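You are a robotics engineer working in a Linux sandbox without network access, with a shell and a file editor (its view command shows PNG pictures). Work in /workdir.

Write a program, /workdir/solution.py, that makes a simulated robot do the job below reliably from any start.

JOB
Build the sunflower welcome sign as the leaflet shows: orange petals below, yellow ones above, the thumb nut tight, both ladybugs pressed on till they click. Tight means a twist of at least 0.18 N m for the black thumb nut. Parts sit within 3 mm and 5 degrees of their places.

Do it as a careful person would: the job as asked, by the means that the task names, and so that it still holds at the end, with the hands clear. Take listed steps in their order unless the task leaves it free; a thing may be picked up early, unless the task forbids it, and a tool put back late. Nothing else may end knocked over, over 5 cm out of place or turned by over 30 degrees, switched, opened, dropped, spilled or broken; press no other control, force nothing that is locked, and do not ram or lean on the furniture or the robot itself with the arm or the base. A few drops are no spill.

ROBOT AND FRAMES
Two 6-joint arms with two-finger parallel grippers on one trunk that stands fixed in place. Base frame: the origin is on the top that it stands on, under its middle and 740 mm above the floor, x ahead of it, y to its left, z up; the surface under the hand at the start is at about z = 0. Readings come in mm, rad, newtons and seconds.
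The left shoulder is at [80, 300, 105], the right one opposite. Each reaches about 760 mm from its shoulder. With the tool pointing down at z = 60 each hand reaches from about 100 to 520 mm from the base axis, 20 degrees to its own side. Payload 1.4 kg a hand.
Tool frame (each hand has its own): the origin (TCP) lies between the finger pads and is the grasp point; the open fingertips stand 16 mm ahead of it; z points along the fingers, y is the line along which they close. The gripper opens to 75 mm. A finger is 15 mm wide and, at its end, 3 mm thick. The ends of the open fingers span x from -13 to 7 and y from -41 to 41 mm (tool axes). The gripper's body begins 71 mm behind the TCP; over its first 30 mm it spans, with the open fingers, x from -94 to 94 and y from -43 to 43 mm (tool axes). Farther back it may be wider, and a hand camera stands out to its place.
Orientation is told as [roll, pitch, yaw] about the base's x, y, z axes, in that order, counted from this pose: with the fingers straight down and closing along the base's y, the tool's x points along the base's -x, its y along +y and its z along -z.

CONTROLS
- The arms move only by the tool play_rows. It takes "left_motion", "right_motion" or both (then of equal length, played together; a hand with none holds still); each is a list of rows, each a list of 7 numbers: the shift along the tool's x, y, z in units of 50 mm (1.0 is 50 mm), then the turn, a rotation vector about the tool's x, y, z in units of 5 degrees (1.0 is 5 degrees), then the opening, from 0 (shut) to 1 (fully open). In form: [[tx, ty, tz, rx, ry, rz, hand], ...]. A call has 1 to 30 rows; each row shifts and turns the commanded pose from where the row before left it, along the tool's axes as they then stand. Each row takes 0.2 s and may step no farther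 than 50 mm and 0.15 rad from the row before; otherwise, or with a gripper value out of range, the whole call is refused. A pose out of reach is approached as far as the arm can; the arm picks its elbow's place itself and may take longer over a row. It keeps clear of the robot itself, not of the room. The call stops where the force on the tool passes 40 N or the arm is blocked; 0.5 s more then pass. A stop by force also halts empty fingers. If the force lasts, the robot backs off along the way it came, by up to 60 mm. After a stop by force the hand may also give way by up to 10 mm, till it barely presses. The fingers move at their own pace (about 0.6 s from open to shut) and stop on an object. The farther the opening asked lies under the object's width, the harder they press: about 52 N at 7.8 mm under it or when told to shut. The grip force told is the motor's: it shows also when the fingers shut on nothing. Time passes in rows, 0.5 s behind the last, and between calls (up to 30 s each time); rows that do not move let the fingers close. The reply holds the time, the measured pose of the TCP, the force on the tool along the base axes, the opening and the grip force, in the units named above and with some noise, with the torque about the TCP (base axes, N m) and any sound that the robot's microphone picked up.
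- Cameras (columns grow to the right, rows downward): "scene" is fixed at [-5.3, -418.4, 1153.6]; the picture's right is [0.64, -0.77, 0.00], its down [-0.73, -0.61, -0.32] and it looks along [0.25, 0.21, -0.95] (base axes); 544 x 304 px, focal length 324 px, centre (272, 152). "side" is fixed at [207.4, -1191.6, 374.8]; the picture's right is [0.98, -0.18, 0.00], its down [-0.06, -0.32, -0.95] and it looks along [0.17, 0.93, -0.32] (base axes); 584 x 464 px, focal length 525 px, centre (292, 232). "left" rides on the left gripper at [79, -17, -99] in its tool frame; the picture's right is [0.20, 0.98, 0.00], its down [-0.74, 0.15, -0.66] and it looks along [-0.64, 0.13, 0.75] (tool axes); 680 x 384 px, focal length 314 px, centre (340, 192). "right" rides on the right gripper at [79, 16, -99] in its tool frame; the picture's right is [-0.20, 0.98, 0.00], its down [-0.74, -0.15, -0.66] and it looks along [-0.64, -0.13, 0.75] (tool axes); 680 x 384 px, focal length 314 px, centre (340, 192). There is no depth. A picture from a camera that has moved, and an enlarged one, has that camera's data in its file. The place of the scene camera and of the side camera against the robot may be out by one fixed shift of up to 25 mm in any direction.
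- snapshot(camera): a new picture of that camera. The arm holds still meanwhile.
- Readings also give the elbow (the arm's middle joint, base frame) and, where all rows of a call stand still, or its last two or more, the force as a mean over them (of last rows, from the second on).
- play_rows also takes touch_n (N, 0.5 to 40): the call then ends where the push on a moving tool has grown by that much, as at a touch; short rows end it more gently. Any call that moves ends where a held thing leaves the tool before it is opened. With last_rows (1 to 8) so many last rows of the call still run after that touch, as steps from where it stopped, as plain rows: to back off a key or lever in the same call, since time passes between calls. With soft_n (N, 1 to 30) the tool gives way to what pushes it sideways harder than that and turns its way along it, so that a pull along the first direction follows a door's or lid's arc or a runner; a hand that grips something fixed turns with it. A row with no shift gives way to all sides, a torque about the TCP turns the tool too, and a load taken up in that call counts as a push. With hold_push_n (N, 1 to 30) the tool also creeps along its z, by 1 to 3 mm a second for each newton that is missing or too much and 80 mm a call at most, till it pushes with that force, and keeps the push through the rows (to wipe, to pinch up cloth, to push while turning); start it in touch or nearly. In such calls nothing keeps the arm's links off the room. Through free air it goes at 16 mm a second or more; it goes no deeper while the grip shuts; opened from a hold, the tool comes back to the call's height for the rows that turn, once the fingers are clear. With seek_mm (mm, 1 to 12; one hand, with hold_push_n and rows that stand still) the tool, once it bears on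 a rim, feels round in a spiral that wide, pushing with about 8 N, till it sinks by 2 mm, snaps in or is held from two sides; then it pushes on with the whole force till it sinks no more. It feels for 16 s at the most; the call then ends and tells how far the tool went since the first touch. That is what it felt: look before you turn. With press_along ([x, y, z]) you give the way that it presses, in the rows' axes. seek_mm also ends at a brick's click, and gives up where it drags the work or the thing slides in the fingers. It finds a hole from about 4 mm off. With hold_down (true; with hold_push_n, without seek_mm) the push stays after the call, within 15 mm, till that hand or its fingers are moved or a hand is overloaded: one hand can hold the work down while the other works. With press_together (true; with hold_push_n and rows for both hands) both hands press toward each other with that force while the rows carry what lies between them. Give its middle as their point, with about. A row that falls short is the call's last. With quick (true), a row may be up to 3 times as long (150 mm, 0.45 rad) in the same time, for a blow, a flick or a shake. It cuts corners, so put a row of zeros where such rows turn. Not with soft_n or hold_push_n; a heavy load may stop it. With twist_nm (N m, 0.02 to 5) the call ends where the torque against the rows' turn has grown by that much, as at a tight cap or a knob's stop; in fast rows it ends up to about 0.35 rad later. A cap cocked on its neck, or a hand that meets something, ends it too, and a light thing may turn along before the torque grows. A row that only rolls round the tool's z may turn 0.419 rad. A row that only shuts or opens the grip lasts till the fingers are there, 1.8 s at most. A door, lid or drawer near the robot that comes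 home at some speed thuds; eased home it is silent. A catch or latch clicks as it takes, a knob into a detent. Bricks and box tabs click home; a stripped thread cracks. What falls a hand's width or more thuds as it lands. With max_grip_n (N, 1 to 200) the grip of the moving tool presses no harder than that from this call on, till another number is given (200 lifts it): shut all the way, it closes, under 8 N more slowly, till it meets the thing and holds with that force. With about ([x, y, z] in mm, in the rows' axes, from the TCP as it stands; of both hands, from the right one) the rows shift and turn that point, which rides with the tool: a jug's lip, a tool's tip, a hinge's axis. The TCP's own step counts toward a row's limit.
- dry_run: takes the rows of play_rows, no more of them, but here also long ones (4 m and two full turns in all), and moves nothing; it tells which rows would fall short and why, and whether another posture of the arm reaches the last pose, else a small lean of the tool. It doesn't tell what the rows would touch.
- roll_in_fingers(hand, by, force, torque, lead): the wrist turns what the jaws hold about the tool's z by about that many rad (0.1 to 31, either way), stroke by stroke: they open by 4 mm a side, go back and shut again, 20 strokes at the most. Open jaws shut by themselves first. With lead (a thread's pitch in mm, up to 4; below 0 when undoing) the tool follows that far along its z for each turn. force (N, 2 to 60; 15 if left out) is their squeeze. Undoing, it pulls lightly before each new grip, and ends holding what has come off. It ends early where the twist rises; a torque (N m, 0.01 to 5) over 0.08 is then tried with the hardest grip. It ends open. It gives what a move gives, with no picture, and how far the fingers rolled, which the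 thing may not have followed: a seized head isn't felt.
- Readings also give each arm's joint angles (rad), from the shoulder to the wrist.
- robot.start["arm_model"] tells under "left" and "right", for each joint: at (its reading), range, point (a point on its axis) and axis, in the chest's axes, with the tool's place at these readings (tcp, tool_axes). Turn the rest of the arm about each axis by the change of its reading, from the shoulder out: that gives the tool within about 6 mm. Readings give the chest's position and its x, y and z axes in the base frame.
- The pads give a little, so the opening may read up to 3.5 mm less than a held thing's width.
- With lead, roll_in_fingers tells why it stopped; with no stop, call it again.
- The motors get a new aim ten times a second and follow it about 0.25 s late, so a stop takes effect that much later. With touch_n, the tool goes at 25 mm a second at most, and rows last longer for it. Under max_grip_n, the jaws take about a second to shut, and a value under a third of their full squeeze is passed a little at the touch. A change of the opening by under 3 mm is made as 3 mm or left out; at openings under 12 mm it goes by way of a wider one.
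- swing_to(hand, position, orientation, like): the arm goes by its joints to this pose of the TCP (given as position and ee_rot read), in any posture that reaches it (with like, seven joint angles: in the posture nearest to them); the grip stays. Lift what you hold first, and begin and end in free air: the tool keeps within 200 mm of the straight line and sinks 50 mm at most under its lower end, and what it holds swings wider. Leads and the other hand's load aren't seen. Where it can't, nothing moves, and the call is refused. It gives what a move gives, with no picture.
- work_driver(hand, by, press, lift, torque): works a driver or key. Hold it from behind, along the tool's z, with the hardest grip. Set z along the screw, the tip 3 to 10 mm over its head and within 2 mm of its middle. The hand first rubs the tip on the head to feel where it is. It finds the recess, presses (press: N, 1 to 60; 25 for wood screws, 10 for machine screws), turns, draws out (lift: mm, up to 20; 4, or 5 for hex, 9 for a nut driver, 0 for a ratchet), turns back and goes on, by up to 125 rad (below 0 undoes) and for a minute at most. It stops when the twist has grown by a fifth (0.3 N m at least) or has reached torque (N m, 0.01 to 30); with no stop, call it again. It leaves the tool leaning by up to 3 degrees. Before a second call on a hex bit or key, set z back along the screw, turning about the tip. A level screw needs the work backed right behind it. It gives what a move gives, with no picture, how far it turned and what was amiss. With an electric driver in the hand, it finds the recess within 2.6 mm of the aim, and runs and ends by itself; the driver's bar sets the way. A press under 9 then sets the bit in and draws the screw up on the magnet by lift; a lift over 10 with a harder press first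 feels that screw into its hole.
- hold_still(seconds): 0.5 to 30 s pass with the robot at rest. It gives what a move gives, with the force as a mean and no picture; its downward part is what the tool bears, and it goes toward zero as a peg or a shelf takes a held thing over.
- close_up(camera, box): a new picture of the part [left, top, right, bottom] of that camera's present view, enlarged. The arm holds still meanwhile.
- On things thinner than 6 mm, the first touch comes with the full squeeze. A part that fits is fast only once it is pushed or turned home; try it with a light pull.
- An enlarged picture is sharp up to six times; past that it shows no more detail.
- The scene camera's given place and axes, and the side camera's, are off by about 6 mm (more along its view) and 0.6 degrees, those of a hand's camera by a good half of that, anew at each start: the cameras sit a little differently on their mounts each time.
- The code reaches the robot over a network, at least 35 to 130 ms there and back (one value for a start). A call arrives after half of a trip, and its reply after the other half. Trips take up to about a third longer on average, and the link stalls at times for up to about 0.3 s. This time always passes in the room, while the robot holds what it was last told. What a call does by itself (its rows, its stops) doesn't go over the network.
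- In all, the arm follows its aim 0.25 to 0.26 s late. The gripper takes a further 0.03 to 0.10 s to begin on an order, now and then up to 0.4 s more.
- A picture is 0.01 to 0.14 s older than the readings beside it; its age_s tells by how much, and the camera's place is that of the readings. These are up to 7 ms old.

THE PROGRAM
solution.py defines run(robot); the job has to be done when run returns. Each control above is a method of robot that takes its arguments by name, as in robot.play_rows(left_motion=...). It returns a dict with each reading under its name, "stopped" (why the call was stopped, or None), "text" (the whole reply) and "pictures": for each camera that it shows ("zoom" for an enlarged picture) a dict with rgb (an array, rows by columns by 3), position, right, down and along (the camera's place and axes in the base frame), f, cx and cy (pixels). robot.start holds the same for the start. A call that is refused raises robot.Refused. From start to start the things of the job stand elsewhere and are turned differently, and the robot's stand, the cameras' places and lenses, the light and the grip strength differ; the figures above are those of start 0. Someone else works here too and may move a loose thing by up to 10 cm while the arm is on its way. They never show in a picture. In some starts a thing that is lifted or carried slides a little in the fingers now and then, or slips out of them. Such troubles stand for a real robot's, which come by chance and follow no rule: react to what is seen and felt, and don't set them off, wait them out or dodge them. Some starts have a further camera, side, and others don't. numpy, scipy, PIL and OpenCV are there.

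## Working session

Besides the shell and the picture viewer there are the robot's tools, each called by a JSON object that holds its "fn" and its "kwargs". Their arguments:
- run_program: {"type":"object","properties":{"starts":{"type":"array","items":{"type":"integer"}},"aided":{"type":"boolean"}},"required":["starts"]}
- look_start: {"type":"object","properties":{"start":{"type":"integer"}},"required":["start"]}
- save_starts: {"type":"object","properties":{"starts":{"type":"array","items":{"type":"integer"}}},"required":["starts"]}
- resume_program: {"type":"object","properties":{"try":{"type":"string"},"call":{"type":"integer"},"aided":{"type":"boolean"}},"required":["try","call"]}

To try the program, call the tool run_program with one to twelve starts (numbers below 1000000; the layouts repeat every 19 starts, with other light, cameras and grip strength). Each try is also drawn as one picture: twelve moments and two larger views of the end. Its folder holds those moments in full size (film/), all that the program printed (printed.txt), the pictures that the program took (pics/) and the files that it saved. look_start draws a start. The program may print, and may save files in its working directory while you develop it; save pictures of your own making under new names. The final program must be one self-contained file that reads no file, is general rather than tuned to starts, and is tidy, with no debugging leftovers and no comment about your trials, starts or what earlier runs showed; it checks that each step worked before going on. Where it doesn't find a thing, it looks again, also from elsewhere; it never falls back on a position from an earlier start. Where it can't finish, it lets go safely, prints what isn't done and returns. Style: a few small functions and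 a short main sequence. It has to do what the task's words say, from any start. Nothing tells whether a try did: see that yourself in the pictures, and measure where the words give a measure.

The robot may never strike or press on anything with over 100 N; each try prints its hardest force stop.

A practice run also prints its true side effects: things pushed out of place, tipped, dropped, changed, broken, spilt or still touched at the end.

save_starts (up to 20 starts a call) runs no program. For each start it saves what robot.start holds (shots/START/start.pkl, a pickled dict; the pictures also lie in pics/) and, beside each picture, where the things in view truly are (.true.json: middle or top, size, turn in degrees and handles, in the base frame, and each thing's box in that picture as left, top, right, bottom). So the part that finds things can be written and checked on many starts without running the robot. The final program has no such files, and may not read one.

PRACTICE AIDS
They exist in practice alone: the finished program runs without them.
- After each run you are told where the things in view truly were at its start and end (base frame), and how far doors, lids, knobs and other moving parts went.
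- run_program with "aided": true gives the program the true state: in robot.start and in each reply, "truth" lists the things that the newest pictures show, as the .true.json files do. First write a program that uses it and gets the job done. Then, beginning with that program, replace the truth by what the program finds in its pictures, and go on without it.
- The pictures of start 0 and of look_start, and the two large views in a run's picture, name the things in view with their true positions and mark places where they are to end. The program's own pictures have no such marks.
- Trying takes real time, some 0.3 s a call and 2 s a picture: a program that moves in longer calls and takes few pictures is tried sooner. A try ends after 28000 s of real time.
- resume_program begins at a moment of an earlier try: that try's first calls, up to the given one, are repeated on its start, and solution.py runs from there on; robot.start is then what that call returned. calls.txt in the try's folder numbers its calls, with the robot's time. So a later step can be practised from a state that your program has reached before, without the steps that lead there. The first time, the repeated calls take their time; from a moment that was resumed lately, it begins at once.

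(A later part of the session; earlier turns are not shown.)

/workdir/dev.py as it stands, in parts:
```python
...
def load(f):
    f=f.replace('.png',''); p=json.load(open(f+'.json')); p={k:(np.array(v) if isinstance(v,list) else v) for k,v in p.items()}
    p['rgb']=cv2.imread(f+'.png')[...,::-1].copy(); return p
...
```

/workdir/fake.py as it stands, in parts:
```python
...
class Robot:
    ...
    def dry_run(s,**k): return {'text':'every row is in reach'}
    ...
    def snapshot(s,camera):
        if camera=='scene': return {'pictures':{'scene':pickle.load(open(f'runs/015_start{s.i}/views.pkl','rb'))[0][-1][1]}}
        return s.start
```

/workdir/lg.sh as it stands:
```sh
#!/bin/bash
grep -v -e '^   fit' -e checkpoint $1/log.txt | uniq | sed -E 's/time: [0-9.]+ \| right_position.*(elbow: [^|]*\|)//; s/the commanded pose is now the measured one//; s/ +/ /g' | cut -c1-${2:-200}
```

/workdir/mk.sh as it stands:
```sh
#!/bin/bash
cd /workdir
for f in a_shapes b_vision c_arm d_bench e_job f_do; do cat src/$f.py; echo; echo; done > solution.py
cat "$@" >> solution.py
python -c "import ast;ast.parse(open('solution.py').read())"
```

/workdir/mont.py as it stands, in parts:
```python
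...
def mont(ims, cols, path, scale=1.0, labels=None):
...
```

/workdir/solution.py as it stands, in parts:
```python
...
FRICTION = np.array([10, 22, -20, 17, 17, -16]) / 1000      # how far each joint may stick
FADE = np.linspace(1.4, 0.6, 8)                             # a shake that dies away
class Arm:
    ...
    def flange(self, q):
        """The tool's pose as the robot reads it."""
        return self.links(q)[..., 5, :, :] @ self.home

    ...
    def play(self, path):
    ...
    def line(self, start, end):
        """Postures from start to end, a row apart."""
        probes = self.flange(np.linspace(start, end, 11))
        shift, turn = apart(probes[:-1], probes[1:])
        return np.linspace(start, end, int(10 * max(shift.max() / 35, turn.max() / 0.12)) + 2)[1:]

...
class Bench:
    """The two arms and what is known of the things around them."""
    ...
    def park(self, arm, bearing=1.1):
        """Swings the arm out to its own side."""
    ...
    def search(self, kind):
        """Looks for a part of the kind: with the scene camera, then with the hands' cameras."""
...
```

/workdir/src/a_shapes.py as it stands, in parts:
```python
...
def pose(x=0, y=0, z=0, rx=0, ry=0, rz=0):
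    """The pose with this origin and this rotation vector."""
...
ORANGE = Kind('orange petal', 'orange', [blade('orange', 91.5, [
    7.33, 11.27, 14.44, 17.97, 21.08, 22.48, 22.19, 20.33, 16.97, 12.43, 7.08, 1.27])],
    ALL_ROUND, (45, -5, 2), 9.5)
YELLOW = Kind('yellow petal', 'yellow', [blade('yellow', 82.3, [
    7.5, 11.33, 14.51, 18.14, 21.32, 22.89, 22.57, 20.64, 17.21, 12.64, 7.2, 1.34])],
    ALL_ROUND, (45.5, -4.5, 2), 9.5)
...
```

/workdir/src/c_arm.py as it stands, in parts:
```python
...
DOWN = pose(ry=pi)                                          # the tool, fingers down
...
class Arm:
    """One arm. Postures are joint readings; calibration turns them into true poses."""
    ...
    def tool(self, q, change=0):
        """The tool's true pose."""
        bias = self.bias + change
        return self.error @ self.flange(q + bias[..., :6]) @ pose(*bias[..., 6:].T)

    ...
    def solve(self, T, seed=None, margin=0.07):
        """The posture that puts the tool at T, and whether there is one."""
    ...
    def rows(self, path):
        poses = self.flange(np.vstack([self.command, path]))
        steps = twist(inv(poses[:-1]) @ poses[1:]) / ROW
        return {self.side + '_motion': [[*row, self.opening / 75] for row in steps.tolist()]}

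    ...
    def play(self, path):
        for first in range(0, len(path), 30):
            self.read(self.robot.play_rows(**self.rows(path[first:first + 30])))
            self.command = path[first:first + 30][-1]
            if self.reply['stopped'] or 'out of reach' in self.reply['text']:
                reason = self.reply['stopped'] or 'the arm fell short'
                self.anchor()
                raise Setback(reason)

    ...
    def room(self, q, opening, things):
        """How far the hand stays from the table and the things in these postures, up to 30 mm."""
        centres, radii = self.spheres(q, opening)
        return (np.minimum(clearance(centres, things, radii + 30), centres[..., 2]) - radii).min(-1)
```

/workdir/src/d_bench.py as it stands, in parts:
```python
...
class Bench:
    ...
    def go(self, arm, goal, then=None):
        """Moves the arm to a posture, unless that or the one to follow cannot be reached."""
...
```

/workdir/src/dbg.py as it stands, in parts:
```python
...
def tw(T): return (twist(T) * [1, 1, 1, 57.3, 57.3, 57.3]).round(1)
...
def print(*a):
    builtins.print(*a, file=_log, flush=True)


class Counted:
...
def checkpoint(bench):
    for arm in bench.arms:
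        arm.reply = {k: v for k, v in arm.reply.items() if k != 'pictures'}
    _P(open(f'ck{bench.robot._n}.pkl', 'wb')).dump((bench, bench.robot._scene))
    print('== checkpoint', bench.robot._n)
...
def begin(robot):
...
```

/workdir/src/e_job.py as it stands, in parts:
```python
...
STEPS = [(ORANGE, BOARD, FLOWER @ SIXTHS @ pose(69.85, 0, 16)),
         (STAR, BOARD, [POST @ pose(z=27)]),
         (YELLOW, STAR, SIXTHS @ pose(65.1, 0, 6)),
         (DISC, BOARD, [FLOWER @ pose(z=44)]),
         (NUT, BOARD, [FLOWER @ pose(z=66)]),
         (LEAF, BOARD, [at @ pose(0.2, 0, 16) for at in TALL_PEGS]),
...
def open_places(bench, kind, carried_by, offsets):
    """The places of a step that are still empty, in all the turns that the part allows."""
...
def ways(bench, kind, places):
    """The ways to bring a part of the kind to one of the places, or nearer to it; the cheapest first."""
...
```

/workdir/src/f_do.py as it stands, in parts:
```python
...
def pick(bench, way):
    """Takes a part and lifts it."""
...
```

View /workdir/runs/021_start9/film.png

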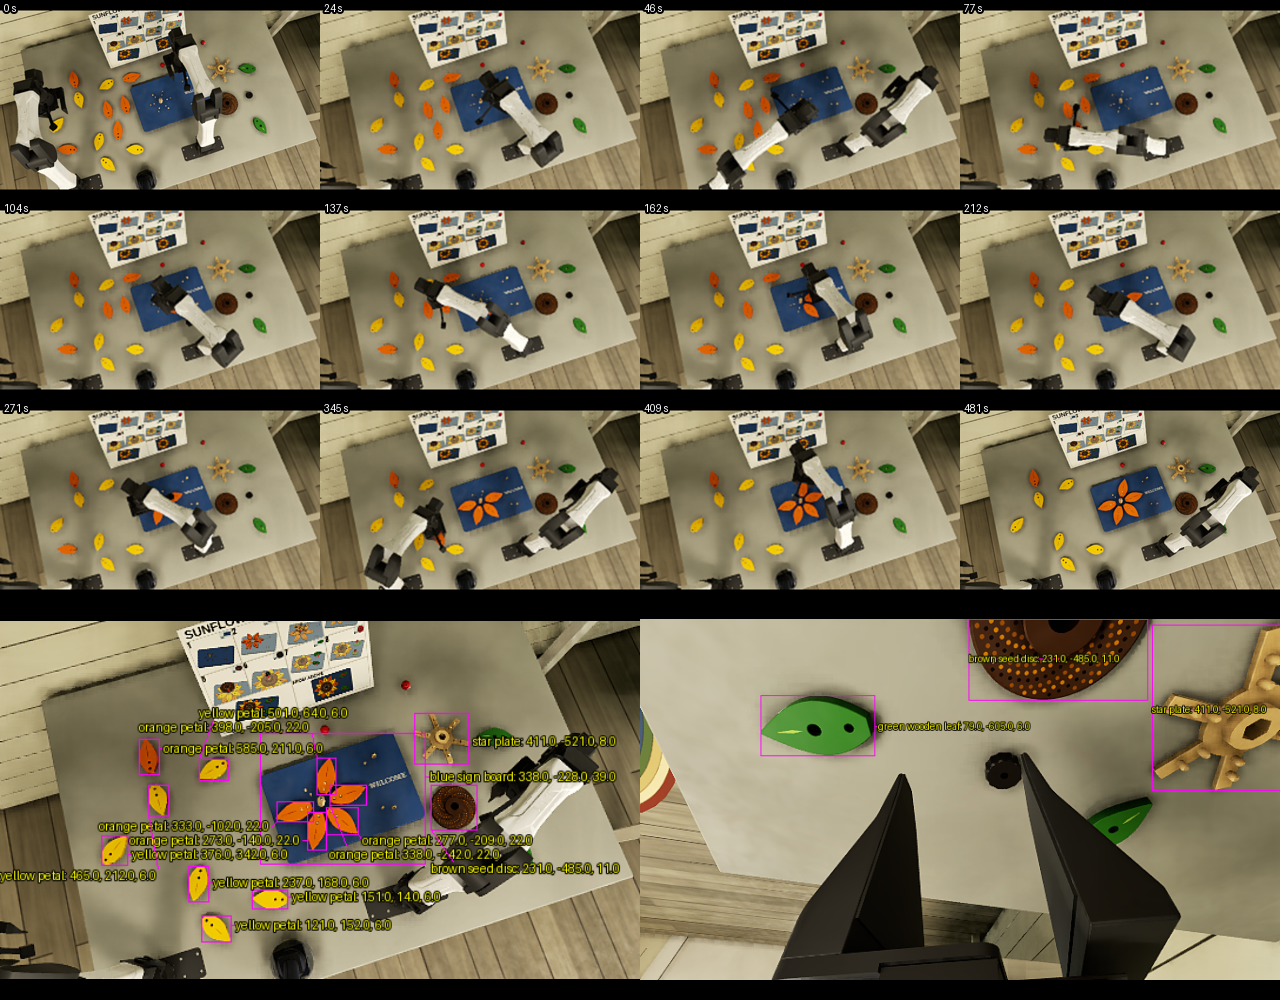

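```bash
cd /workdir && ls runs/021_start9/film; sed -n '185,221p' runs/021_start9/calls.txt | tr '\n' ';'; ls runs/021_start9/pics | tail -12; cat mont.py; ls shots/9/pics
```

```text
00_0s.png
01_24s.png
02_46s.png
03_77s.png
04_104s.png
05_137s.png
06_162s.png
07_212s.png
08_271s.png
09_345s.png
10_409s.png
11_481s.png
185 420.5 s play_rows;186 423.3 s play_rows;187 424.1 s swing_to;188 425.7 s dry_run;189 428.0 s play_rows;190 429.5 s play_rows;191 430.3 s swing_to;192 432.3 s dry_run;193 434.5 s play_rows;194 435.7 s play_rows;195 436.5 s swing_to;196 438.1 s dry_run;197 441.1 s play_rows;198 441.9 s swing_to;199 443.8 s dry_run;200 446.6 s play_rows;201 447.4 s swing_to;202 449.2 s dry_run;203 451.3 s play_rows;204 452.0 s play_rows;205 452.8 s swing_to;206 454.6 s dry_run;207 457.6 s play_rows;208 458.4 s swing_to;209 459.8 s dry_run;210 462.3 s play_rows;211 463.9 s play_rows;212 464.7 s swing_to;213 466.4 s dry_run;214 469.0 s play_rows;215 469.7 s play_rows;216 470.4 s swing_to;217 472.2 s dry_run;218 473.1 s play_rows;219 474.0 s play_rows;220 474.8 s swing_to;221 481.0 s play_rows;180_left.json
180_left.png
189_left.json
189_left.png
201_right.json
201_right.png
210_right.json
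210_right.png
212_right.json
212_right.png
218_right.json
218_right.png
import cv2, numpy as np, pickle, sys
def mont(ims, cols, path, scale=1.0, labels=None):
    h=max(i.shape[0] for i in ims); w=max(i.shape[1] for i in ims)
    rows=(len(ims)+cols-1)//cols
    M=np.zeros((rows*h,cols*w,3),np.uint8)
    for k,i in enumerate(ims):
        i=i.copy()
        if i.ndim==2: i=np.dstack([i]*3)
        if labels: cv2.putText(i,str(labels[k]),(4,16),0,0.55,(255,0,255),2)
        M[(k//cols)*h:(k//cols)*h+i.shape[0],(k%cols)*w:(k%cols)*w+i.shape[1]]=i
    if scale!=1: M=cv2.resize(M,None,fx=scale,fy=scale,interpolation=cv2.INTER_AREA if scale<1 else cv2.INTER_CUBIC)
    cv2.imwrite(path,M)
000_left.json
000_left.png
000_left.true.json
000_right.json
000_right.png
000_right.true.json
000_scene.json
000_scene.png
000_scene.true.json
000_side.json
000_side.png
000_side.true.json
```

```bash
cd /workdir && python -c "
from mont import *
ims=[cv2.imread(p) for p in ['shots/9/pics/000_side.png','shots/9/pics/000_left.png','runs/021_start9/pics/189_left.png','runs/021_start9/pics/180_left.png']]
mont(ims,2,'tmp/m.png')
import json
for n in ('189','180'): print(json.load(open(f'runs/021_start9/pics/{n}_left.json')))
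"; sed -n '170,186p' runs/021_start9/calls.txt | tr '\n' ';'; grep -n -A12 "568.7 223.7   1.1\] ferry \[228" runs/021_start9/log.txt | cut -c1-160
```

```text
{'position': [163.1, 37.9, 171.3], 'right': [-0.2929, 0.9549, -0.0485], 'down': [0.7857, 0.2693, 0.5569], 'along': [0.5449, 0.125, -0.8292], 'f': 314.0, 'cx': 340.0, 'cy': 192.0, 'age_s': 0.084}
{'position': [244.1, 266.0, 169.4], 'right': [-0.9953, 0.0885, -0.0394], 'down': [0.0515, 0.8278, 0.5587], 'along': [0.082, 0.5539, -0.8285], 'f': 314.0, 'cx': 340.0, 'cy': 192.0, 'age_s': 0.106}
170 382.0 s play_rows;171 382.1 s dry_run;172 386.7 s play_rows;173 390.6 s play_rows;174 390.7 s snapshot;175 395.8 s play_rows;176 395.9 s snapshot;177 400.1 s play_rows;178 403.3 s play_rows;179 404.7 s play_rows;180 408.6 s play_rows;181 408.7 s snapshot;182 412.3 s play_rows;183 415.7 s play_rows;184 415.8 s dry_run;185 420.5 s play_rows;186 423.3 s play_rows;86:orange petal left cost 5.1 [568.7 223.7   1.1] ferry [228.4  51.9  -4.6] tilt 0.2 356.5
87-SETBACK stopped in row 12 (left hand): the arm was blocked (hand on something outside); the commanded pose is now the measured one
88-== checkpoint 187
89-orange petal left cost 5.1 [568.7 223.7   1.1] ferry [225.6  -7.2 -13.2] tilt 0.2 424.1
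90-SETBACK stopped in row 5 (left hand): the force on the tool passed its limit at 40 N (the readings are from after the stop); the commanded pose is now the me
91-== checkpoint 191
92-orange petal left cost 5.2 [568.7 223.7   1.1] ferry [245.4  70.3 -16.6] tilt 0.2 430.3
93-SETBACK stopped in row 4 (left hand): the force on the tool passed its limit at 40 N (the readings are from after the stop); the commanded pose is now the me
94-== checkpoint 195
95-orange petal left cost 5.1 [568.7 223.7   1.1] ferry [145.2 -92.7   4.2] tilt 0.2 436.5
96-SETBACK stopped in row 10 (left hand): the arm was blocked (hand on something outside); the commanded pose is now the measured one
97-== checkpoint 198
98-orange petal left cost 5.1 [568.7 223.7   1.1] ferry [226.4  -4.   -9.8] tilt 0.2 441.9
```

View /workdir/tmp/m.png

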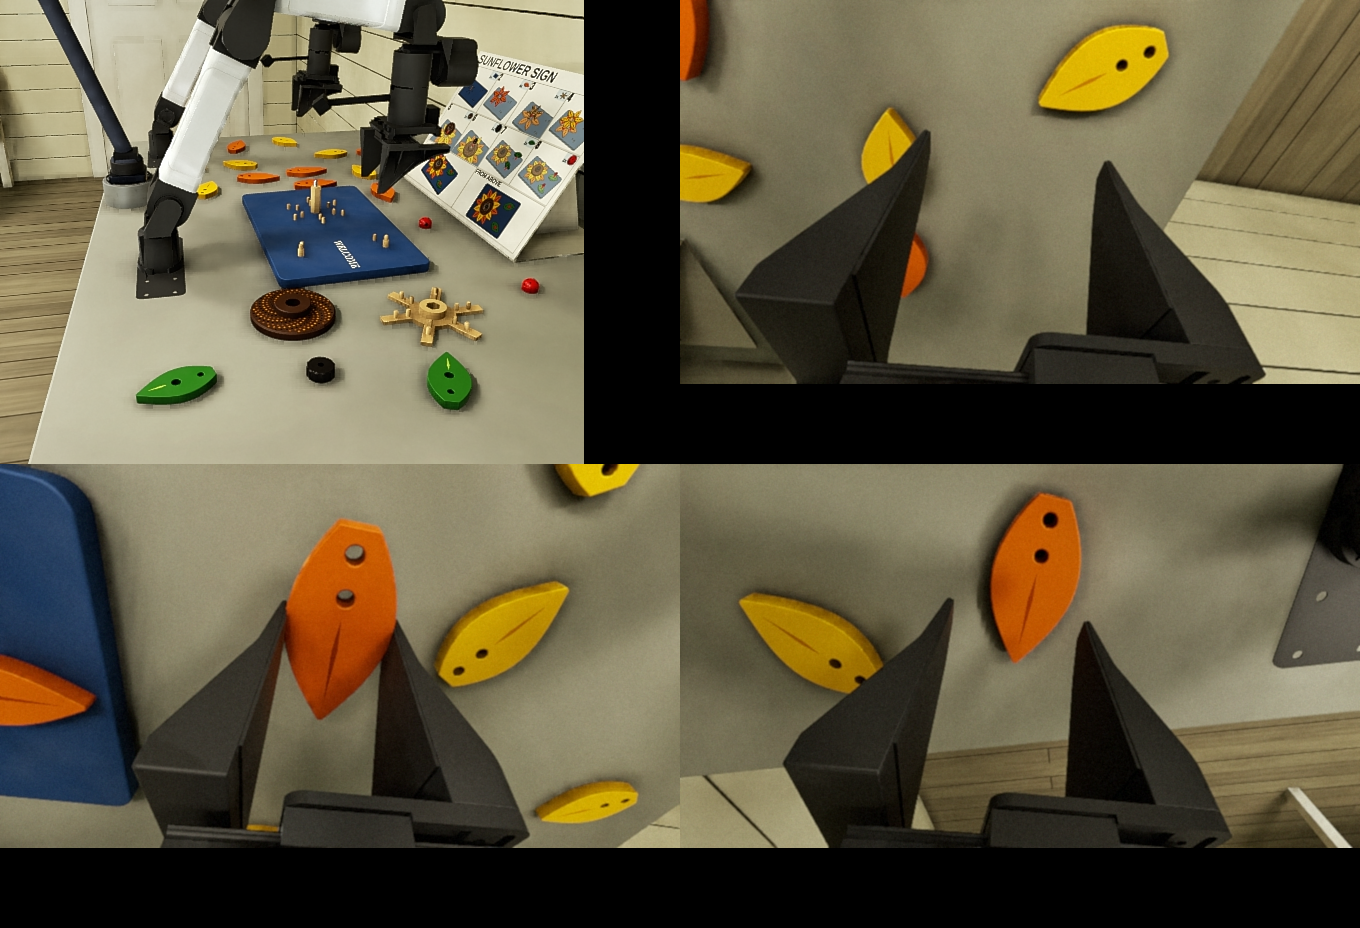

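```bash
cd /workdir && cat >> src/dbg.py <<'EOF'

def snap(robot, arm, tag):
    ims = []
    for cam in ('scene', 'side', arm.side):
        try: ims.append(robot._r.snapshot(camera=cam)['pictures'][cam]['rgb'][..., ::-1]); robot._n += 1
        except Exception: pass
    h = max(i.shape[0] for i in ims)
    cv2.imwrite(f's{tag}.jpg', np.hstack([np.pad(i, ((0, h - len(i)), (0, 0), (0, 0))) for i in ims]))
_read = Arm.read
def read(self, reply):
    _read(self, reply)
    if reply.get('stopped') or 'out of reach' in reply.get('text', ''):
        print('    STOP', reply['time'], reply['stopped'], 'tool', tw(self.tool(self.q)), 'q', self.q.round(2), 'F', reply[self.side + '_force'], reply['text'][-260:].replace('\n', ' | '))
        if 'force' in str(reply['stopped']) or 'blocked' in str(reply['stopped']): snap(self.robot, self, int(reply['time']))
Arm.read = read
EOF
cat > src/e_x1.py <<'EOF'
RESUME = None
def run(robot):
    bench = begin(robot)
    x, y = bench.board.T[:2, 3]
    cases = {(338, -228): ('left', (575, 218)), (288, -210): ('right', (510, 36)), (330, -120): ('right', (530, -150)), (280, -270): None}
    case = cases[min(cases, key=lambda c: np.hypot(c[0] - x, c[1] - y))]
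    print('leaflet', tw(bench.fixed[1].T), [a.bias for a in bench.arms])
    if case is None:
        arm = bench.arms[0]; rng = np.random.default_rng(1); out = []
        bench.go(arm, arm.solve(pose(330, -300, 130) @ DOWN)[0])
        for k in range(260):
            b, z, tilt, roll, lean = rng.uniform((-0.5, 10, -0.5, -1.9, -0.01), (1.6, 110, 0.3, 1.9, 0.01))
            radii = np.arange(270, 89, -10)
            base = pose(*arm.pivots[0, :2], rz=b)
            if k % 2: T = base @ pose(radii, 0, z) @ pose(rz=roll) @ pose(ry=-tilt) @ DOWN
            else: T = base @ pose(radii, 0, z) @ pose(ry=-tilt) @ pose(rz=roll) @ DOWN
            q, ok = arm.solve(T, margin=0.03)
            n = len(ok) if ok.all() else ok.argmin()
            if n < 3: continue
            path = np.vstack([np.linspace(arm.command, q[0], 5)[1:-1], q[:n]])
            text = robot.dry_run(**arm.rows(path))['text']
            out.append((b, z, tilt, roll, radii[:n], path, text))
            if k < 12: print(np.round([b, z, tilt, roll], 2), n, text[:600])
        pickle.dump(out, open('sweep.pkl', 'wb'))
        return checkpoint(bench)
    places = open_places(bench, *STEPS[0])
    part = min((p for p in bench.loose if p.kind is ORANGE), key=lambda p: norm(p.T[:2, 3] - case[1]))
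    for p in bench.loose[:]:
        if p.kind is ORANGE and p is not part: p.kind = YELLOW
    checkpoint(bench)
    for _ in range(2):
        try:
            way = [w for w in ways(bench, ORANGE, places) if w.arm.side == case[0] and norm(w.part.T[:2, 3] - case[1]) < 40][0]
            q = way.arm.solve(way.part.T @ way.grip)[0]
            print(way.cost, tw(way.part.T), tw(way.grip), q, way.arm.limits, way.arm.room(q, way.opening, bench.fixed))
            pick(bench, way)
            print('picked')
            break
        except Setback as e:
            print('SETBACK', e)
            snap(bench.robot, way.arm, 'x%d' % _)
EOF
./mk.sh src/dbg.py src/e_x1.py
```

```text
(no output)
```

{"fn": "run_program", "kwargs": {"starts": [9,6,3,12]}}

```text
start 9: the program crashed; ended at 76 s after 64 calls; force stops 0; side effects: none; picture: runs/022_start9/film.png
truly, at the start (base frame, mm): blue sign board middle [338.0, -228.0, 39.0], turned -88.0 degrees; orange petal middle [247.0, 323.0, 6.0], turned 71.0 degrees; orange petal middle [265.0, 66.0, 6.0], turned -12.0 degrees; orange petal middle [377.0, 0.0, 6.0], turned -1.0 degrees; orange petal middle [378.0, 89.0, 6.0], turned 0.0 degrees; orange petal middle [580.0, 214.0, 6.0], turned 0.0 degrees; orange petal middle [502.0, -71.0, 6.0], turned -91.0 degrees; star plate middle [411.0, -521.0, 8.0], turned -89.0 degrees; yellow petal middle [151.0, 14.0, 6.0], turned 71.0 degrees; yellow petal middle [121.0, 152.0, 6.0], turned -147.0 degrees; yellow petal middle [237.0, 168.0, 6.0], turned 153.0 degrees; yellow petal middle [376.0, 342.0, 6.0], turned -53.0 degrees; yellow petal middle [465.0, 212.0, 6.0], turned -177.0 degrees; yellow petal middle [501.0, 64.0, 6.0], turned 107.0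 degrees; brown seed disc middle [231.0, -485.0, 11.0], turned -91.0 degrees; green wooden leaf middle [79.0, -605.0, 6.0], turned -163.0 degrees
truly, at the end (base frame, mm): blue sign board middle [338.0, -228.0, 39.0], turned -88.0 degrees; orange petal middle [247.0, 323.0, 6.0], turned 71.0 degrees; orange petal middle [265.0, 66.0, 6.0], turned -12.0 degrees; orange petal middle [377.0, 0.0, 6.0], turned -1.0 degrees; orange petal middle [378.0, 89.0, 6.0], turned 0.0 degrees; orange petal middle [580.0, 214.0, 6.0], turned 0.0 degrees; orange petal middle [502.0, -71.0, 6.0], turned -91.0 degrees; star plate middle [411.0, -521.0, 8.0], turned -89.0 degrees; yellow petal middle [151.0, 14.0, 6.0], turned 71.0 degrees; yellow petal middle [121.0, 152.0, 6.0], turned -147.0 degrees; yellow petal middle [237.0, 168.0, 6.0], turned 153.0 degrees; yellow petal middle [376.0, 342.0, 6.0], turned -53.0 degrees; yellow petal middle [465.0, 212.0, 6.0], turned -177.0 degrees; yellow petal middle [501.0, 64.0, 6.0], turned 107.0 degrees; brown seed disc middle [231.0, -485.0, 11.0], turned -91.0 degrees; green wooden leaf middle [79.0, -605.0, 6.0], turned -163.0 degrees
Traceback (most recent call last):
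  File "solution.py", line 1376, in run
    way = [w for w in ways(bench, ORANGE, places) if w.arm.side == case[0] and norm(w.part.T[:2, 3] - case[1]) < 40][0]
          ~~~~~~~~~~~~~~~~~~~~~~~~~~~~~~~~~~~~~~~~~~~~~~~~~~~~~~~~~~~~~~~~~~~~~~~~~~~~~~~~~~~~~~~~~~~~~~~~~~~~~~~~~~^^^
IndexError: list index out of range

start 6: the program ran to its end; ended at 91 s after 61 calls; force stops 0; side effects: sign orange4 is still touched; picture: runs/022_start6/film.png
truly, at the start (base frame, mm): blue sign board middle [288.0, -210.0, 39.0], turned -90.0 degrees; orange petal middle [253.0, 25.0, 6.0], turned -4.0 degrees; orange petal middle [260.0, 89.0, 6.0], turned 0.0 degrees; orange petal middle [369.0, 12.0, 6.0], turned -5.0 degrees; orange petal middle [382.0, 96.0, 6.0], turned -25.0 degrees; orange petal middle [516.0, 38.0, 6.0], turned 38.0 degrees; orange petal middle [506.0, -72.0, 6.0], turned 173.0 degrees; star plate middle [436.0, -514.0, 8.0], turned -94.0 degrees; yellow petal middle [130.0, 114.0, 6.0], turned -18.0 degrees; yellow petal middle [253.0, 315.0, 6.0], turned 153.0 degrees; yellow petal middle [404.0, 182.0, 6.0], turned 170.0 degrees; yellow petal middle [404.0, 280.0, 6.0], turned -162.0 degrees; yellow petal middle [506.0, 149.0, 6.0], turned -75.0 degrees; yellow petal middle [624.0, 274.0, 6.0], turned -43.0 degrees; brown seed disc middle [273.0, -506.0, 11.0], turned -88.0 degrees; green wooden leaf middle [133.0, -504.0, 6.0], turned 78.0 degrees
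truly, at the end (base frame, mm): blue sign board middle [288.0, -210.0, 39.0], turned -90.0 degrees; orange petal middle [253.0, 25.0, 6.0], turned -4.0 degrees; orange petal middle [260.0, 89.0, 6.0], turned 0.0 degrees; orange petal middle [369.0, 12.0, 6.0], turned -5.0 degrees; orange petal middle [382.0, 96.0, 6.0], turned -25.0 degrees; orange petal middle [504.0, 29.0, 25.0], turned 39.0 degrees; orange petal middle [506.0, -72.0, 6.0], turned 173.0 degrees; star plate middle [436.0, -514.0, 8.0], turned -94.0 degrees; yellow petal middle [130.0, 114.0, 6.0], turned -18.0 degrees; yellow petal middle [253.0, 315.0, 6.0], turned 153.0 degrees; yellow petal middle [404.0, 182.0, 6.0], turned 170.0 degrees; yellow petal middle [404.0, 280.0, 6.0], turned -162.0 degrees; yellow petal middle [506.0, 149.0, 6.0], turned -75.0 degrees; yellow petal middle [624.0, 274.0, 6.0], turned -43.0 degrees; brown seed disc middle [273.0, -506.0, 11.0], turned -88.0 degrees; green wooden leaf middle [133.0, -504.0, 6.0], turned 78.0 degrees

start 3: the program crashed; ended at 72 s after 60 calls; force stops 0; side effects: none; picture: runs/022_start3/film.png
truly, at the start (base frame, mm): blue sign board middle [330.0, -120.0, 39.0], turned -90.0 degrees; orange petal middle [380.0, 119.0, 6.0], turned -4.0 degrees; orange petal middle [111.0, -68.0, 6.0], turned 83.0 degrees; orange petal middle [529.0, -148.0, 6.0], turned -60.0 degrees; orange petal middle [361.0, 200.0, 6.0], turned 12.0 degrees; orange petal middle [615.0, 263.0, 6.0], turned 109.0 degrees; orange petal middle [497.0, 129.0, 6.0], turned 17.0 degrees; star plate middle [419.0, -410.0, 8.0], turned -118.0 degrees; yellow petal middle [81.0, 118.0, 6.0], turned 159.0 degrees; yellow petal middle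 [353.0, 305.0, 6.0], turned -117.0 degrees; yellow petal middle [215.0, 259.0, 6.0], turned -26.0 degrees; yellow petal middle [231.0, 370.0, 6.0], turned -152.0 degrees; yellow petal middle [330.0, 459.0, 6.0], turned -69.0 degrees; yellow petal middle [481.0, 298.0, 6.0], turned 106.0 degrees; brown seed disc middle [218.0, -390.0, 11.0], turned 2.0 degrees; green wooden leaf middle [102.0, -459.0, 6.0], turned 72.0 degrees
truly, at the end (base frame, mm): blue sign board middle [330.0, -120.0, 39.0], turned -90.0 degrees; orange petal middle [380.0, 119.0, 6.0], turned -4.0 degrees; orange petal middle [111.0, -68.0, 6.0], turned 83.0 degrees; orange petal middle [529.0, -148.0, 6.0], turned -60.0 degrees; orange petal middle [361.0, 200.0, 6.0], turned 12.0 degrees; orange petal middle [615.0, 263.0, 6.0], turned 109.0 degrees; orange petal middle [497.0, 129.0, 6.0], turned 17.0 degrees; star plate middle [419.0, -410.0, 8.0], turned -118.0 degrees; yellow petal middle [81.0, 118.0, 6.0], turned 159.0 degrees; yellow petal middle [353.0, 305.0, 6.0], turned -117.0 degrees; yellow petal middle [215.0, 259.0, 6.0], turned -26.0 degrees; yellow petal middle [231.0, 370.0, 6.0], turned -152.0 degrees; yellow petal middle [330.0, 459.0, 6.0], turned -69.0 degrees; yellow petal middle [481.0, 298.0, 6.0], turned 106.0 degrees; brown seed disc middle [218.0, -390.0, 11.0], turned 2.0 degrees; green wooden leaf middle [102.0, -459.0, 6.0], turned 72.0 degrees
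Traceback (most recent call last):
  File "solution.py", line 1376, in run
    way = [w for w in ways(bench, ORANGE, places) if w.arm.side == case[0] and norm(w.part.T[:2, 3] - case[1]) < 40][0]
          ~~~~~~~~~~~~~~~~~~~~~~~~~~~~~~~~~~~~~~~~~~~~~~~~~~~~~~~~~~~~~~~~~~~~~~~~~~~~~~~~~~~~~~~~~~~~~~~~~~~~~~~~~~^^^
IndexError: list index out of range

start 12: the program ran to its end; ended at 97 s after 302 calls; force stops 0; side effects: none; picture: runs/022_start12/film.png
truly, at the start (base frame, mm): blue sign board middle [280.0, -270.0, 39.0], turned -90.0 degrees; orange petal middle [121.0, -10.0, 6.0], turned -153.0 degrees; orange petal middle [320.0, 288.0, 6.0], turned -18.0 degrees; orange petal middle [223.0, -13.0, 6.0], turned 81.0 degrees; orange petal middle [456.0, -126.0, 6.0], turned 102.0 degrees; orange petal middle [459.0, -22.0, 6.0], turned 175.0 degrees; orange petal middle [480.0, 296.0, 6.0], turned 157.0 degrees; star plate middle [351.0, -540.0, 8.0], turned -92.0 degrees; yellow petal middle [241.0, 112.0, 6.0], turned -21.0 degrees; yellow petal middle [189.0, 268.0, 6.0], turned -115.0 degrees; yellow petal middle [351.0, -20.0, 6.0], turned 127.0 degrees; yellow petal middle [348.0, 195.0, 6.0], turned -6.0 degrees; yellow petal middle [393.0, 114.0, 6.0], turned 14.0 degrees; yellow petal middle [543.0, 71.0, 6.0], turned 158.0 degrees; brown seed disc middle [69.0, -473.0, 11.0], turned 10.0 degrees; green wooden leaf middle [204.0, -733.0, 6.0], turned 66.0 degrees
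truly, at the end (base frame, mm): blue sign board middle [280.0, -270.0, 39.0], turned -90.0 degrees; orange petal middle [121.0, -10.0, 6.0], turned -153.0 degrees; orange petal middle [320.0, 288.0, 6.0], turned -18.0 degrees; orange petal middle [223.0, -13.0, 6.0], turned 81.0 degrees; orange petal middle [456.0, -126.0, 6.0], turned 102.0 degrees; orange petal middle [459.0, -22.0, 6.0], turned 175.0 degrees; orange petal middle [480.0, 296.0, 6.0], turned 157.0 degrees; star plate middle [351.0, -540.0, 8.0], turned -92.0 degrees; yellow petal middle [241.0, 112.0, 6.0], turned -21.0 degrees; yellow petal middle [189.0, 268.0, 6.0], turned -115.0 degrees; yellow petal middle [351.0, -20.0, 6.0], turned 127.0 degrees; yellow petal middle [348.0, 195.0, 6.0], turned -6.0 degrees; yellow petal middle [393.0, 114.0, 6.0], turned 14.0 degrees; yellow petal middle [543.0, 71.0, 6.0], turned 158.0 degrees; brown seed disc middle [69.0, -473.0, 11.0], turned 10.0 degrees; green wooden leaf middle [204.0, -733.0, 6.0], turned 66.0 degrees
```

```bash
cd /workdir && for s in 9 6 3 12; do echo "== $s"; ./lg.sh runs/022_start$s 700; done
```

```text
== 9
[1, 1, 6, 5, 2, 1, 1] [ 332.4 -223.5 -0. -0. 0. -86.9] 13.719856414
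leaflet [ 585. -179. 0. 0. 0. 3.4] [array([ 0.02, -0.01, 0. , 0.01, 0. , -0.01, -0.03, 0.52, -0.33, -0. , -0. , -0. ]), array([-0.02, 0.02, 0.01, 0.07, 0.02, -0.04, 0.15, -0.01, -0.89, 0. , -0. , 0. ])]
4.782592790941153 [568.1 223.1 0. 0. -0. 1.1] [ -9.7 0. 18.7 0. 157.1 0. ] [0.18 0.76 1.18 0.72 1.62 0.2 ] [[-2.58 -1.54 0.03 -1.54 0.03 -2.06]
 [ 3.02 2.06 3.05 1.54 3.11 2.06]] 1.607700719327834
SETBACK the orange petal is not where it was
== 6
[1, 0, 6, 6, 2, 2, 1] [ 275.1 -209.2 0. 0. 0. -91.1] 14.165509007
leaflet [ 580. -207. 0. 0. 0. -1.7] [array([-0.01, -0. , 0.01, 0.05, 0.01, 0.04, -0.11, 0.18, -0.63, 0. , -0. , 0. ]), array([ 0.01, -0.01, 0.04, 0.01, -0.01, -0.03, -0.83, -0.12, 0.06, -0. , -0. , 0. ])]
2.9474557478289434 [508.5 34. 0. 0. -0. 37.6] [ -9.7 0. 18.7 0. 157.1 0. ] [ 0.64 1.02 0.72 0.93 1.55 -0.05] [[-2.58 -1.54 0.03 -1.54 0.03 -2.06]
 [ 3.02 2.06 3.05 1.54 3.11 2.06]] 1.6079803984246368
picked
== 3
[1, 1, 6, 6, 2, 2, 1] [ 335. -120.9 -0. 0. 0. -90.3] 14.373789182
leaflet [610. -88. 0. 0. 0. -1.7] [array([ 0. , 0.01, -0.01, 0.01, 0.04, 0.01, -0.82, 0.75, 0.2 , 0. , 0. , -0. ]), array([ 0.01, -0. , 0.01, -0.02, 0.02, 0.03, 0.18, -0.46, -0.2 , -0. , -0. , -0. ])]
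5.247621853716032 [ 534.8 -150.4 -0. -0. 0. -60.5] [-10.8 0. 17.8 178.3 -0. 25.1] [ 0.5 0.95 0.93 1.25 1.81 -1.6 ] [[-2.58 -1.54 0.03 -1.54 0.03 -2.06]
 [ 3.02 2.06 3.05 1.54 3.11 2.06]] 1.7205527601230273
SETBACK the board is not where it was
== 12
[1, 1, 6, 5, 2, 2, 1] [ 277.1 -272.4 0. 0. 0. -90.8] 12.913136541
leaflet [ 550. -263. 0. 0. 0. -3.4] [array([ 0.01, 0.01, -0.01, 0.02, 0.02, -0.04, 0.42, -0.66, -0.47, 0. , -0.01, -0. ]), array([ 0.04, -0. , 0.01, -0.04, 0.04, 0. , 0.34, 0.03, -0.01, -0. , -0. , -0. ])]
[ 0.39 92.77 -0.17 0.19] 19 right hand would fall short: row 21, 22 (row 21: the arm would meet the robot's body; short by 6.0 mm and 0.0 rad; no clear posture reaches the last pose from here; it does with the tool turned by [-0.227, -0.14, 0.035] rad about the base axes)
[ 1.08 63.81 -0.24 1.1 ] 19 right hand would fall short: row 17, 18, 19, 20, 21, 22 (row 17: the arm would meet the robot's body; short by 8.0 mm and 0.0 rad; no clear posture reaches the last pose from here)
[ 0.45 23.4 -0.18 -1.13] 19 right hand would fall short: row 21, 22 (row 21: the arm would meet the robot's body; short by 11.0 mm and 0.0 rad; no clear posture reaches the last pose from here; it does with the tool turned by [-0.017, 0.262, 0.035] rad about the base axes)
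[ 1.08 38.04 -0.11 1.83] 19 right hand would fall short: row 16, 17, 18, 19, 20, 21, 22 (row 16: the arm would meet the robot's body; short by 8.0 mm and 0.0 rad; no clear posture reaches the last pose from here)
[ 1.02 64.12 -0.28 -1.29] 19 right hand would fall short: row 19, 20, 21, 22 (row 19: the arm would meet the robot's body; short by 7.0 mm and 0.0 rad; no clear posture reaches the last pose from here)
[ 0.58 21.59 -0. 1.05] 19 right hand would fall short: row 19, 20, 21, 22 (row 19: the arm would meet the robot's body; short by 6.0 mm and 0.0 rad; no clear posture reaches the last pose from here)
[ 1.43 13.96 -0.08 -0.15] 19 right hand would fall short: row 4, 5, 6, 7, 18, 19, 20, 21, 22 (row 4: the arm would meet the robot's body; short by 8.0 mm and 0.035 rad; no clear posture reaches the last pose from here; it does with the tool turned by [-0.489, 0.175, 0.017] rad about the base axes)
[ 0.85 95.26 -0.03 -0.91] 19 right hand would fall short: row 22 (row 22: the arm would meet the robot's body; short by 13.0 mm and 0.0 rad; no clear posture reaches the last pose from here)
[ 0.57 61.09 0.1 -1.34] 19 right hand would fall short: row 19, 20, 21, 22 (row 19: the arm would meet the robot's body; short by 7.0 mm and 0.0 rad; no clear posture reaches the last pose from here)
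[ 0.93 88.71 -0.35 1.15] 19 right hand would fall short: row 21, 22 (row 21: the arm would meet the robot's body; short by 6.0 mm and 0.0 rad; no clear posture reaches the last pose from here)
[-0.33 95.52 0.19 1.43] 19 right hand would fall short: row 20, 21, 22 (row 20: the arm would meet the robot's body; short by 11.0 mm and 0.0 rad; no clear posture reaches the last pose from here)
```

```bash
cd /workdir && tail -4 runs/022_start9/log.txt | cut -c1-200;  tail -4 runs/022_start3/log.txt| cut -c1-200; python -c "
from mont import *
import glob
ims=[]
for s in (9,3):
    a=cv2.imread(f'runs/022_start{s}/sx0.jpg'); ims+= [a[:384,:544], cv2.imread(sorted(glob.glob(f'runs/022_start{s}/f0*.jpg'))[-1])]
mont(ims,2,'tmp/m.png')
"
```

```text
4.782592790941153 [568.1 223.1   0.    0.   -0.    1.1] [ -9.7   0.   18.7   0.  157.1   0. ] [0.18 0.76 1.18 0.72 1.62 0.2 ] [[-2.58 -1.54  0.03 -1.54  0.03 -2.06]
 [ 3.02  2.06  3.05  1.54  3.11  2.06]] 1.607700719327834
   fit18 [-0.   0.1 -0.2 -0.  -0.   0. ] or0.33/389
SETBACK the orange petal is not where it was
5.247621853716032 [ 534.8 -150.4   -0.    -0.     0.   -60.5] [-10.8   0.   17.8 178.3  -0.   25.1] [ 0.5   0.95  0.93  1.25  1.81 -1.6 ] [[-2.58 -1.54  0.03 -1.54  0.03 -2.06]
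 [ 3.02  2.06  3.05  1.54  3.11  2.06]] 1.7205527601230273
   fit17 [-1.  -2.  -0.2  0.1  0.1  0.3] bo0.37/455 or1.00/411
SETBACK the board is not where it was
```

View /workdir/tmp/m.png

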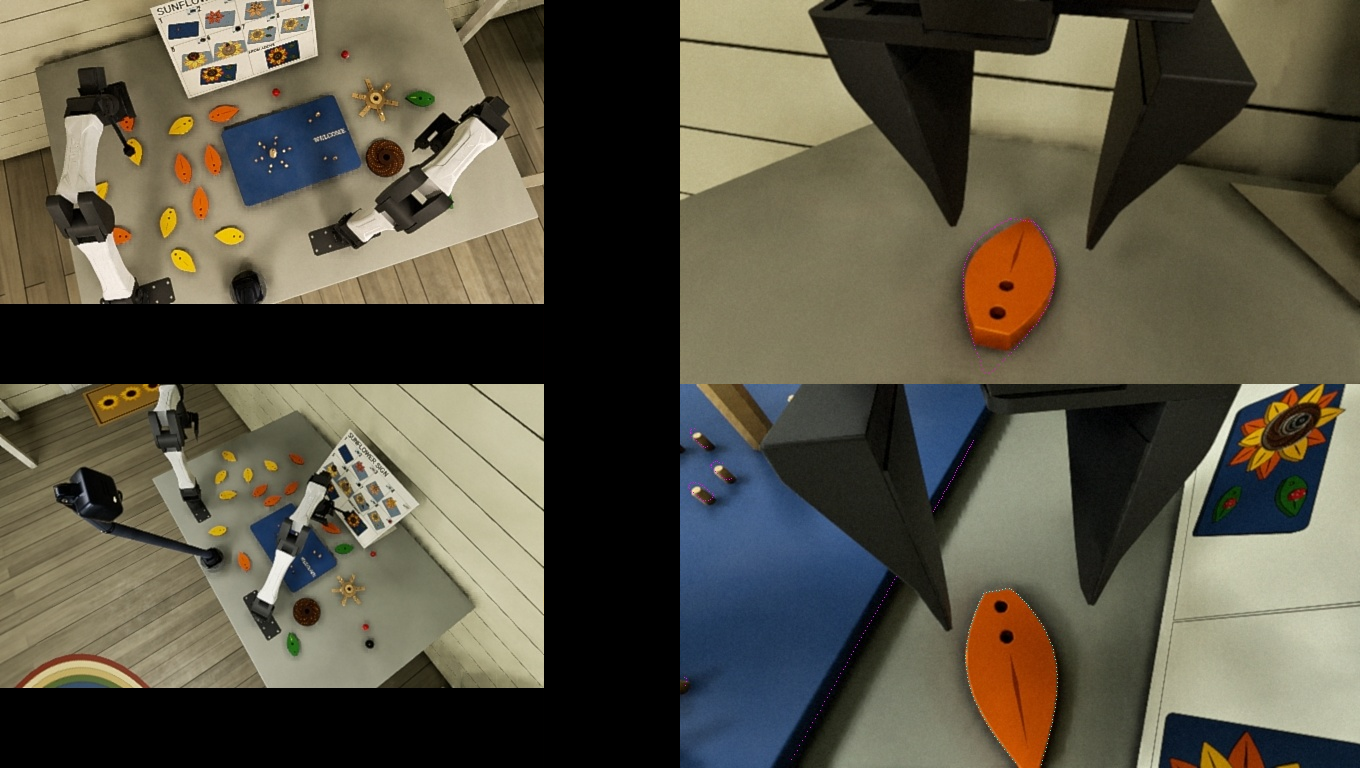

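```bash
cd /workdir && cat > ld.py <<'EOF'
import runpy, types, os, pickle, numpy as np
def world(sol):
    cwd=os.getcwd(); os.chdir('/workdir/tmp')
    g={}; exec(compile(open(os.path.join(cwd,sol)).read(),sol,'exec'),g); os.chdir(cwd)
    import builtins; g['print']=builtins.print
    return g
class R: start={}
def ck(g,path): return g['restore'](R(),path)
EOF
python - <<'EOF'
from ld import *
import glob
g=world('runs/021_start9/solution.py')
np.set_printoptions(precision=3,suppress=True,linewidth=200)
for f in sorted(glob.glob('runs/021_start9/ck*.pkl'),key=lambda s:int(s.split('ck')[1][:-4]))[:10]:
    b=ck(g,f); a=b.arms[1]
    print(f[-9:],a.bias[:9],'sd',np.sqrt(np.diag(b.doubt))[12:18],'err',g['tw'](a.error),'tool',g['tw'](a.tool(a.q)),'sag',a.sag)
    print('      q',a.q, 'flange',g['tw'](a.flange(a.q)), 'cmd',a.command)
EOF
```

```text
/ck55.pkl [-0.018  0.023  0.003  0.072  0.018 -0.037  0.167  0.039 -0.626] sd [0.004 0.006 0.009 0.005 0.003 0.008] err [ 0.9 -0.8 -0.4  0.1 -0.4  0.3] tool [336.3 324.8 131.1 -11.  179.4  -1.1] sag [0. 0. 0. 0. 0. 0.]
      q [-0.079  0.179  1.591  1.282  1.541  0.059] flange [356.4 315.9 132.2 -11.9 174.5  -2.5] cmd [-0.079  0.154  1.606  1.296  1.554  0.037]
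/ck78.pkl [-0.021  0.022  0.005  0.071  0.018 -0.038  0.136  0.094 -0.603] sd [0.003 0.005 0.008 0.005 0.003 0.007] err [ 0.9 -0.8 -0.4  0.1 -0.4  0.3] tool [ 183.   542.6  131.5   92.7 -153.8    0.7] sag [0. 0. 0. 0. 0. 0.]
      q [-1.067  0.169  1.6    1.294  1.559  0.031] flange [203.7 553.5 132.9 -91.7 150.    2.5] cmd [-1.07   0.151  1.606  1.296  1.561  0.046]
/ck98.pkl [-0.021  0.024  0.003  0.072  0.018 -0.037  0.13   0.133 -0.597] sd [0.003 0.005 0.007 0.005 0.003 0.007] err [ 0.9 -0.8 -0.4  0.1 -0.4  0.3] tool [ 183.3  543.   131.6   92.7 -153.8    0.6] sag [0. 0. 0. 0. 0. 0.]
      q [-1.067  0.169  1.6    1.294  1.559  0.031] flange [203.7 553.5 132.9 -91.7 150.    2.5] cmd [-1.07   0.151  1.606  1.296  1.561  0.046]
ck119.pkl [-0.02   0.024  0.002  0.072  0.018 -0.036  0.15   0.127 -0.596] sd [0.003 0.005 0.007 0.005 0.003 0.007] err [ 0.9 -0.8 -0.4  0.1 -0.4  0.3] tool [ 183.5  542.9  131.7   92.7 -153.8    0.6] sag [0. 0. 0. 0. 0. 0.]
      q [-1.067  0.169  1.6    1.294  1.559  0.031] flange [203.7 553.5 132.9 -91.7 150.    2.5] cmd [-1.07   0.151  1.606  1.296  1.561  0.046]
ck142.pkl [-0.021  0.024  0.001  0.072  0.018 -0.037  0.138  0.141 -0.595] sd [0.003 0.005 0.007 0.005 0.003 0.007] err [ 0.9 -0.8 -0.4  0.1 -0.4  0.3] tool [ 183.4  543.1  131.7   92.7 -153.7    0.6] sag [0. 0. 0. 0. 0. 0.]
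      q [-1.067  0.169  1.6    1.294  1.559  0.031] flange [203.7 553.5 132.9 -91.7 150.    2.5] cmd [-1.07   0.151  1.606  1.296  1.561  0.046]
ck160.pkl [-0.023  0.025 -0.005  0.071  0.019 -0.035  0.069  0.157 -1.206] sd [0.003 0.004 0.005 0.004 0.002 0.006] err [ 1.1 -0.4  0.4  0.  -0.1  0.1] tool [ 226.2   70.6   63.7    6.3 -171.4    2.8] sag [ 0.001  0.004  0.002  0.002 -0.     0.003]
      q [0.779 0.225 1.84  1.073 1.42  0.858] flange [ 229.3   51.6   65.6    6.8 -173.4    9.1] cmd [0.778 0.215 1.845 1.076 1.42  0.851]
ck181.pkl [-0.023  0.025 -0.005  0.071  0.019 -0.035  0.06   0.138 -1.242] sd [0.003 0.004 0.005 0.004 0.003 0.006] err [ 1.1 -0.4  0.4  0.  -0.1  0.1] tool [ 185.3  539.9  125.    94.8 -151.5    1.8] sag [ 0.001  0.004  0.002  0.002 -0.     0.003]
      q [-1.071  0.17   1.633  1.284  1.55   0.058] flange [202.6 548.4 125.3 -94.5 149.3   0.8] cmd [-1.074  0.141  1.622  1.294  1.556  0.037]
ck187.pkl [-0.023  0.025 -0.005  0.071  0.019 -0.035  0.06   0.138 -1.242] sd [0.003 0.004 0.005 0.004 0.003 0.006] err [ 1.1 -0.4  0.4  0.  -0.1  0.1] tool [553.7 222.2  10.6  -1.5 171.2   0.8] sag [ 0.001  0.004  0.002  0.002 -0.     0.003]
      q [0.178 1.095 0.569 1.243 1.588 0.204] flange [569.1 202.2  19.2  -2.4 166.6  -2.4] cmd [0.177 1.05  0.581 1.219 1.588 0.203]
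ck191.pkl [-0.023  0.025 -0.005  0.071  0.019 -0.035  0.06   0.138 -1.242] sd [0.003 0.004 0.005 0.004 0.003 0.006] err [ 1.1 -0.4  0.4  0.  -0.1  0.1] tool [554.1 222.7  10.9  -1.3 171.1   1.8] sag [ 0.001  0.004  0.002  0.002 -0.     0.003]
      q [0.18  1.103 0.552 1.253 1.598 0.204] flange [569.5 202.6  19.4  -2.2 166.6  -1.5] cmd [0.181 1.049 0.582 1.218 1.597 0.203]
ck195.pkl [-0.023  0.025 -0.005  0.071  0.019 -0.035  0.06   0.138 -1.242] sd [0.003 0.004 0.005 0.004 0.003 0.006] err [ 1.1 -0.4  0.4  0.  -0.1  0.1] tool [553.7 223.6   2.1  -2.  171.9   1. ] sag [ 0.001  0.004  0.002  0.002 -0.     0.003]
      q [0.175 1.117 0.56  1.243 1.587 0.207] flange [569.3 203.6  10.4  -2.8 167.3  -2.2] cmd [0.174 1.073 0.567 1.22  1.588 0.205]
```

```bash
cd /workdir && cat > src/e_x2.py <<'EOF'
RESUME = None
def run(robot):
    robot = Counted(robot)
    bench = Bench(robot)
    arm = bench.arms[1]
    bench.park(bench.arms[0])
    base = pose(*arm.pivots[0, :2], rz=-1.15)
    def rep(tag, q):
        print(tag, 'dq', ((arm.q - q) * 1000).round(), 'dT', tw(inv(base) @ arm.tool(arm.q))[:3] - tw(inv(base) @ arm.tool(q))[:3], 'F', arm.reply['left_force'], arm.reply['time'])
    arm.play(arm.line(arm.command, arm.solve(base @ pose(330, 0, 190) @ DOWN)[0]))
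    for r, tilt in ((300, 0), (400, 0.1), (470, 0.3), (500, 0.3), (520, 0.3), (520, 0.5), (570, 0.5), (600, 0.68), (640, 0.68), (680, 0.9)):
        q, ok = arm.solve(base @ pose(r, 0, 130) @ pose(ry=-tilt) @ DOWN, margin=0.03)
        print('--', r, tilt, ok, q)
        if not ok: continue
        up = q - 0.1 * np.eye(6)[1]; dn = q + 0.06 * np.eye(6)[1]
        try:
            for via in (up, dn):
                arm.play(arm.line(arm.command, via)); arm.play(np.vstack([arm.line(arm.command, q), [q] * 2])); rep('plain', q)
                s = FRICTION * (FADE * (-1) ** np.arange(8)[::-1])[:, None]
                arm.play(np.vstack([np.repeat(q + s, 2, 0), q])); rep(' dith', q)
        except Setback as e:
            print('SETBACK', e)
EOF
./mk.sh src/dbg.py src/e_x2.py; python - <<'EOF'
from ld import *
import re
g=world('runs/022_start12/solution.py'); globals().update({k:v for k,v in g.items() if k in ('pose','carry','twist','inv','norm','grid')})
import glob
b=ck(g,sorted(glob.glob('runs/022_start12/ck*.pkl'))[-1]); arm=b.arms[0]
out=pickle.load(open('runs/022_start12/sweep.pkl','rb'))
rows=[]
for bb,z,tilt,roll,radii,path,text in out:
    m=re.search(r'row ([\d, ]+) \(',text); bad=set(int(x) for x in m.group(1).split(',')) if m else set()
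    for k,q in enumerate(path):
        if k>=3: rows.append((q,(k+1) in bad, bb, radii[k-3], z,tilt,roll))
Q=np.array([r[0] for r in rows]); B=np.array([r[1] for r in rows]); P=np.array([r[2:] for r in rows])
np.savez('tmp/sweep.npz',Q=Q,B=B,P=P,F=arm.flange(Q))
room=arm.room(Q,75,b.fixed[:1])
print(len(Q),B.sum())
for lo in range(-30,31,5): 
    s=(room>=lo)&(room<lo+5); print(lo,s.sum(),B[s].mean().round(2) if s.any() else None)
print(set(re.findall(r'\(row \d+: ([^;]*)',' '.join(o[-1] for o in out))))
EOF
```

```text
4688 1049
-30 46 0.87
-25 54 0.93
-20 131 0.66
-15 127 0.62
-10 272 0.56
-5 329 0.44
0 333 0.37
5 357 0.3
10 276 0.25
15 300 0.14
20 282 0.11
25 229 0.07
30 1889 0.02
{"the arm would meet the robot's body"}
```

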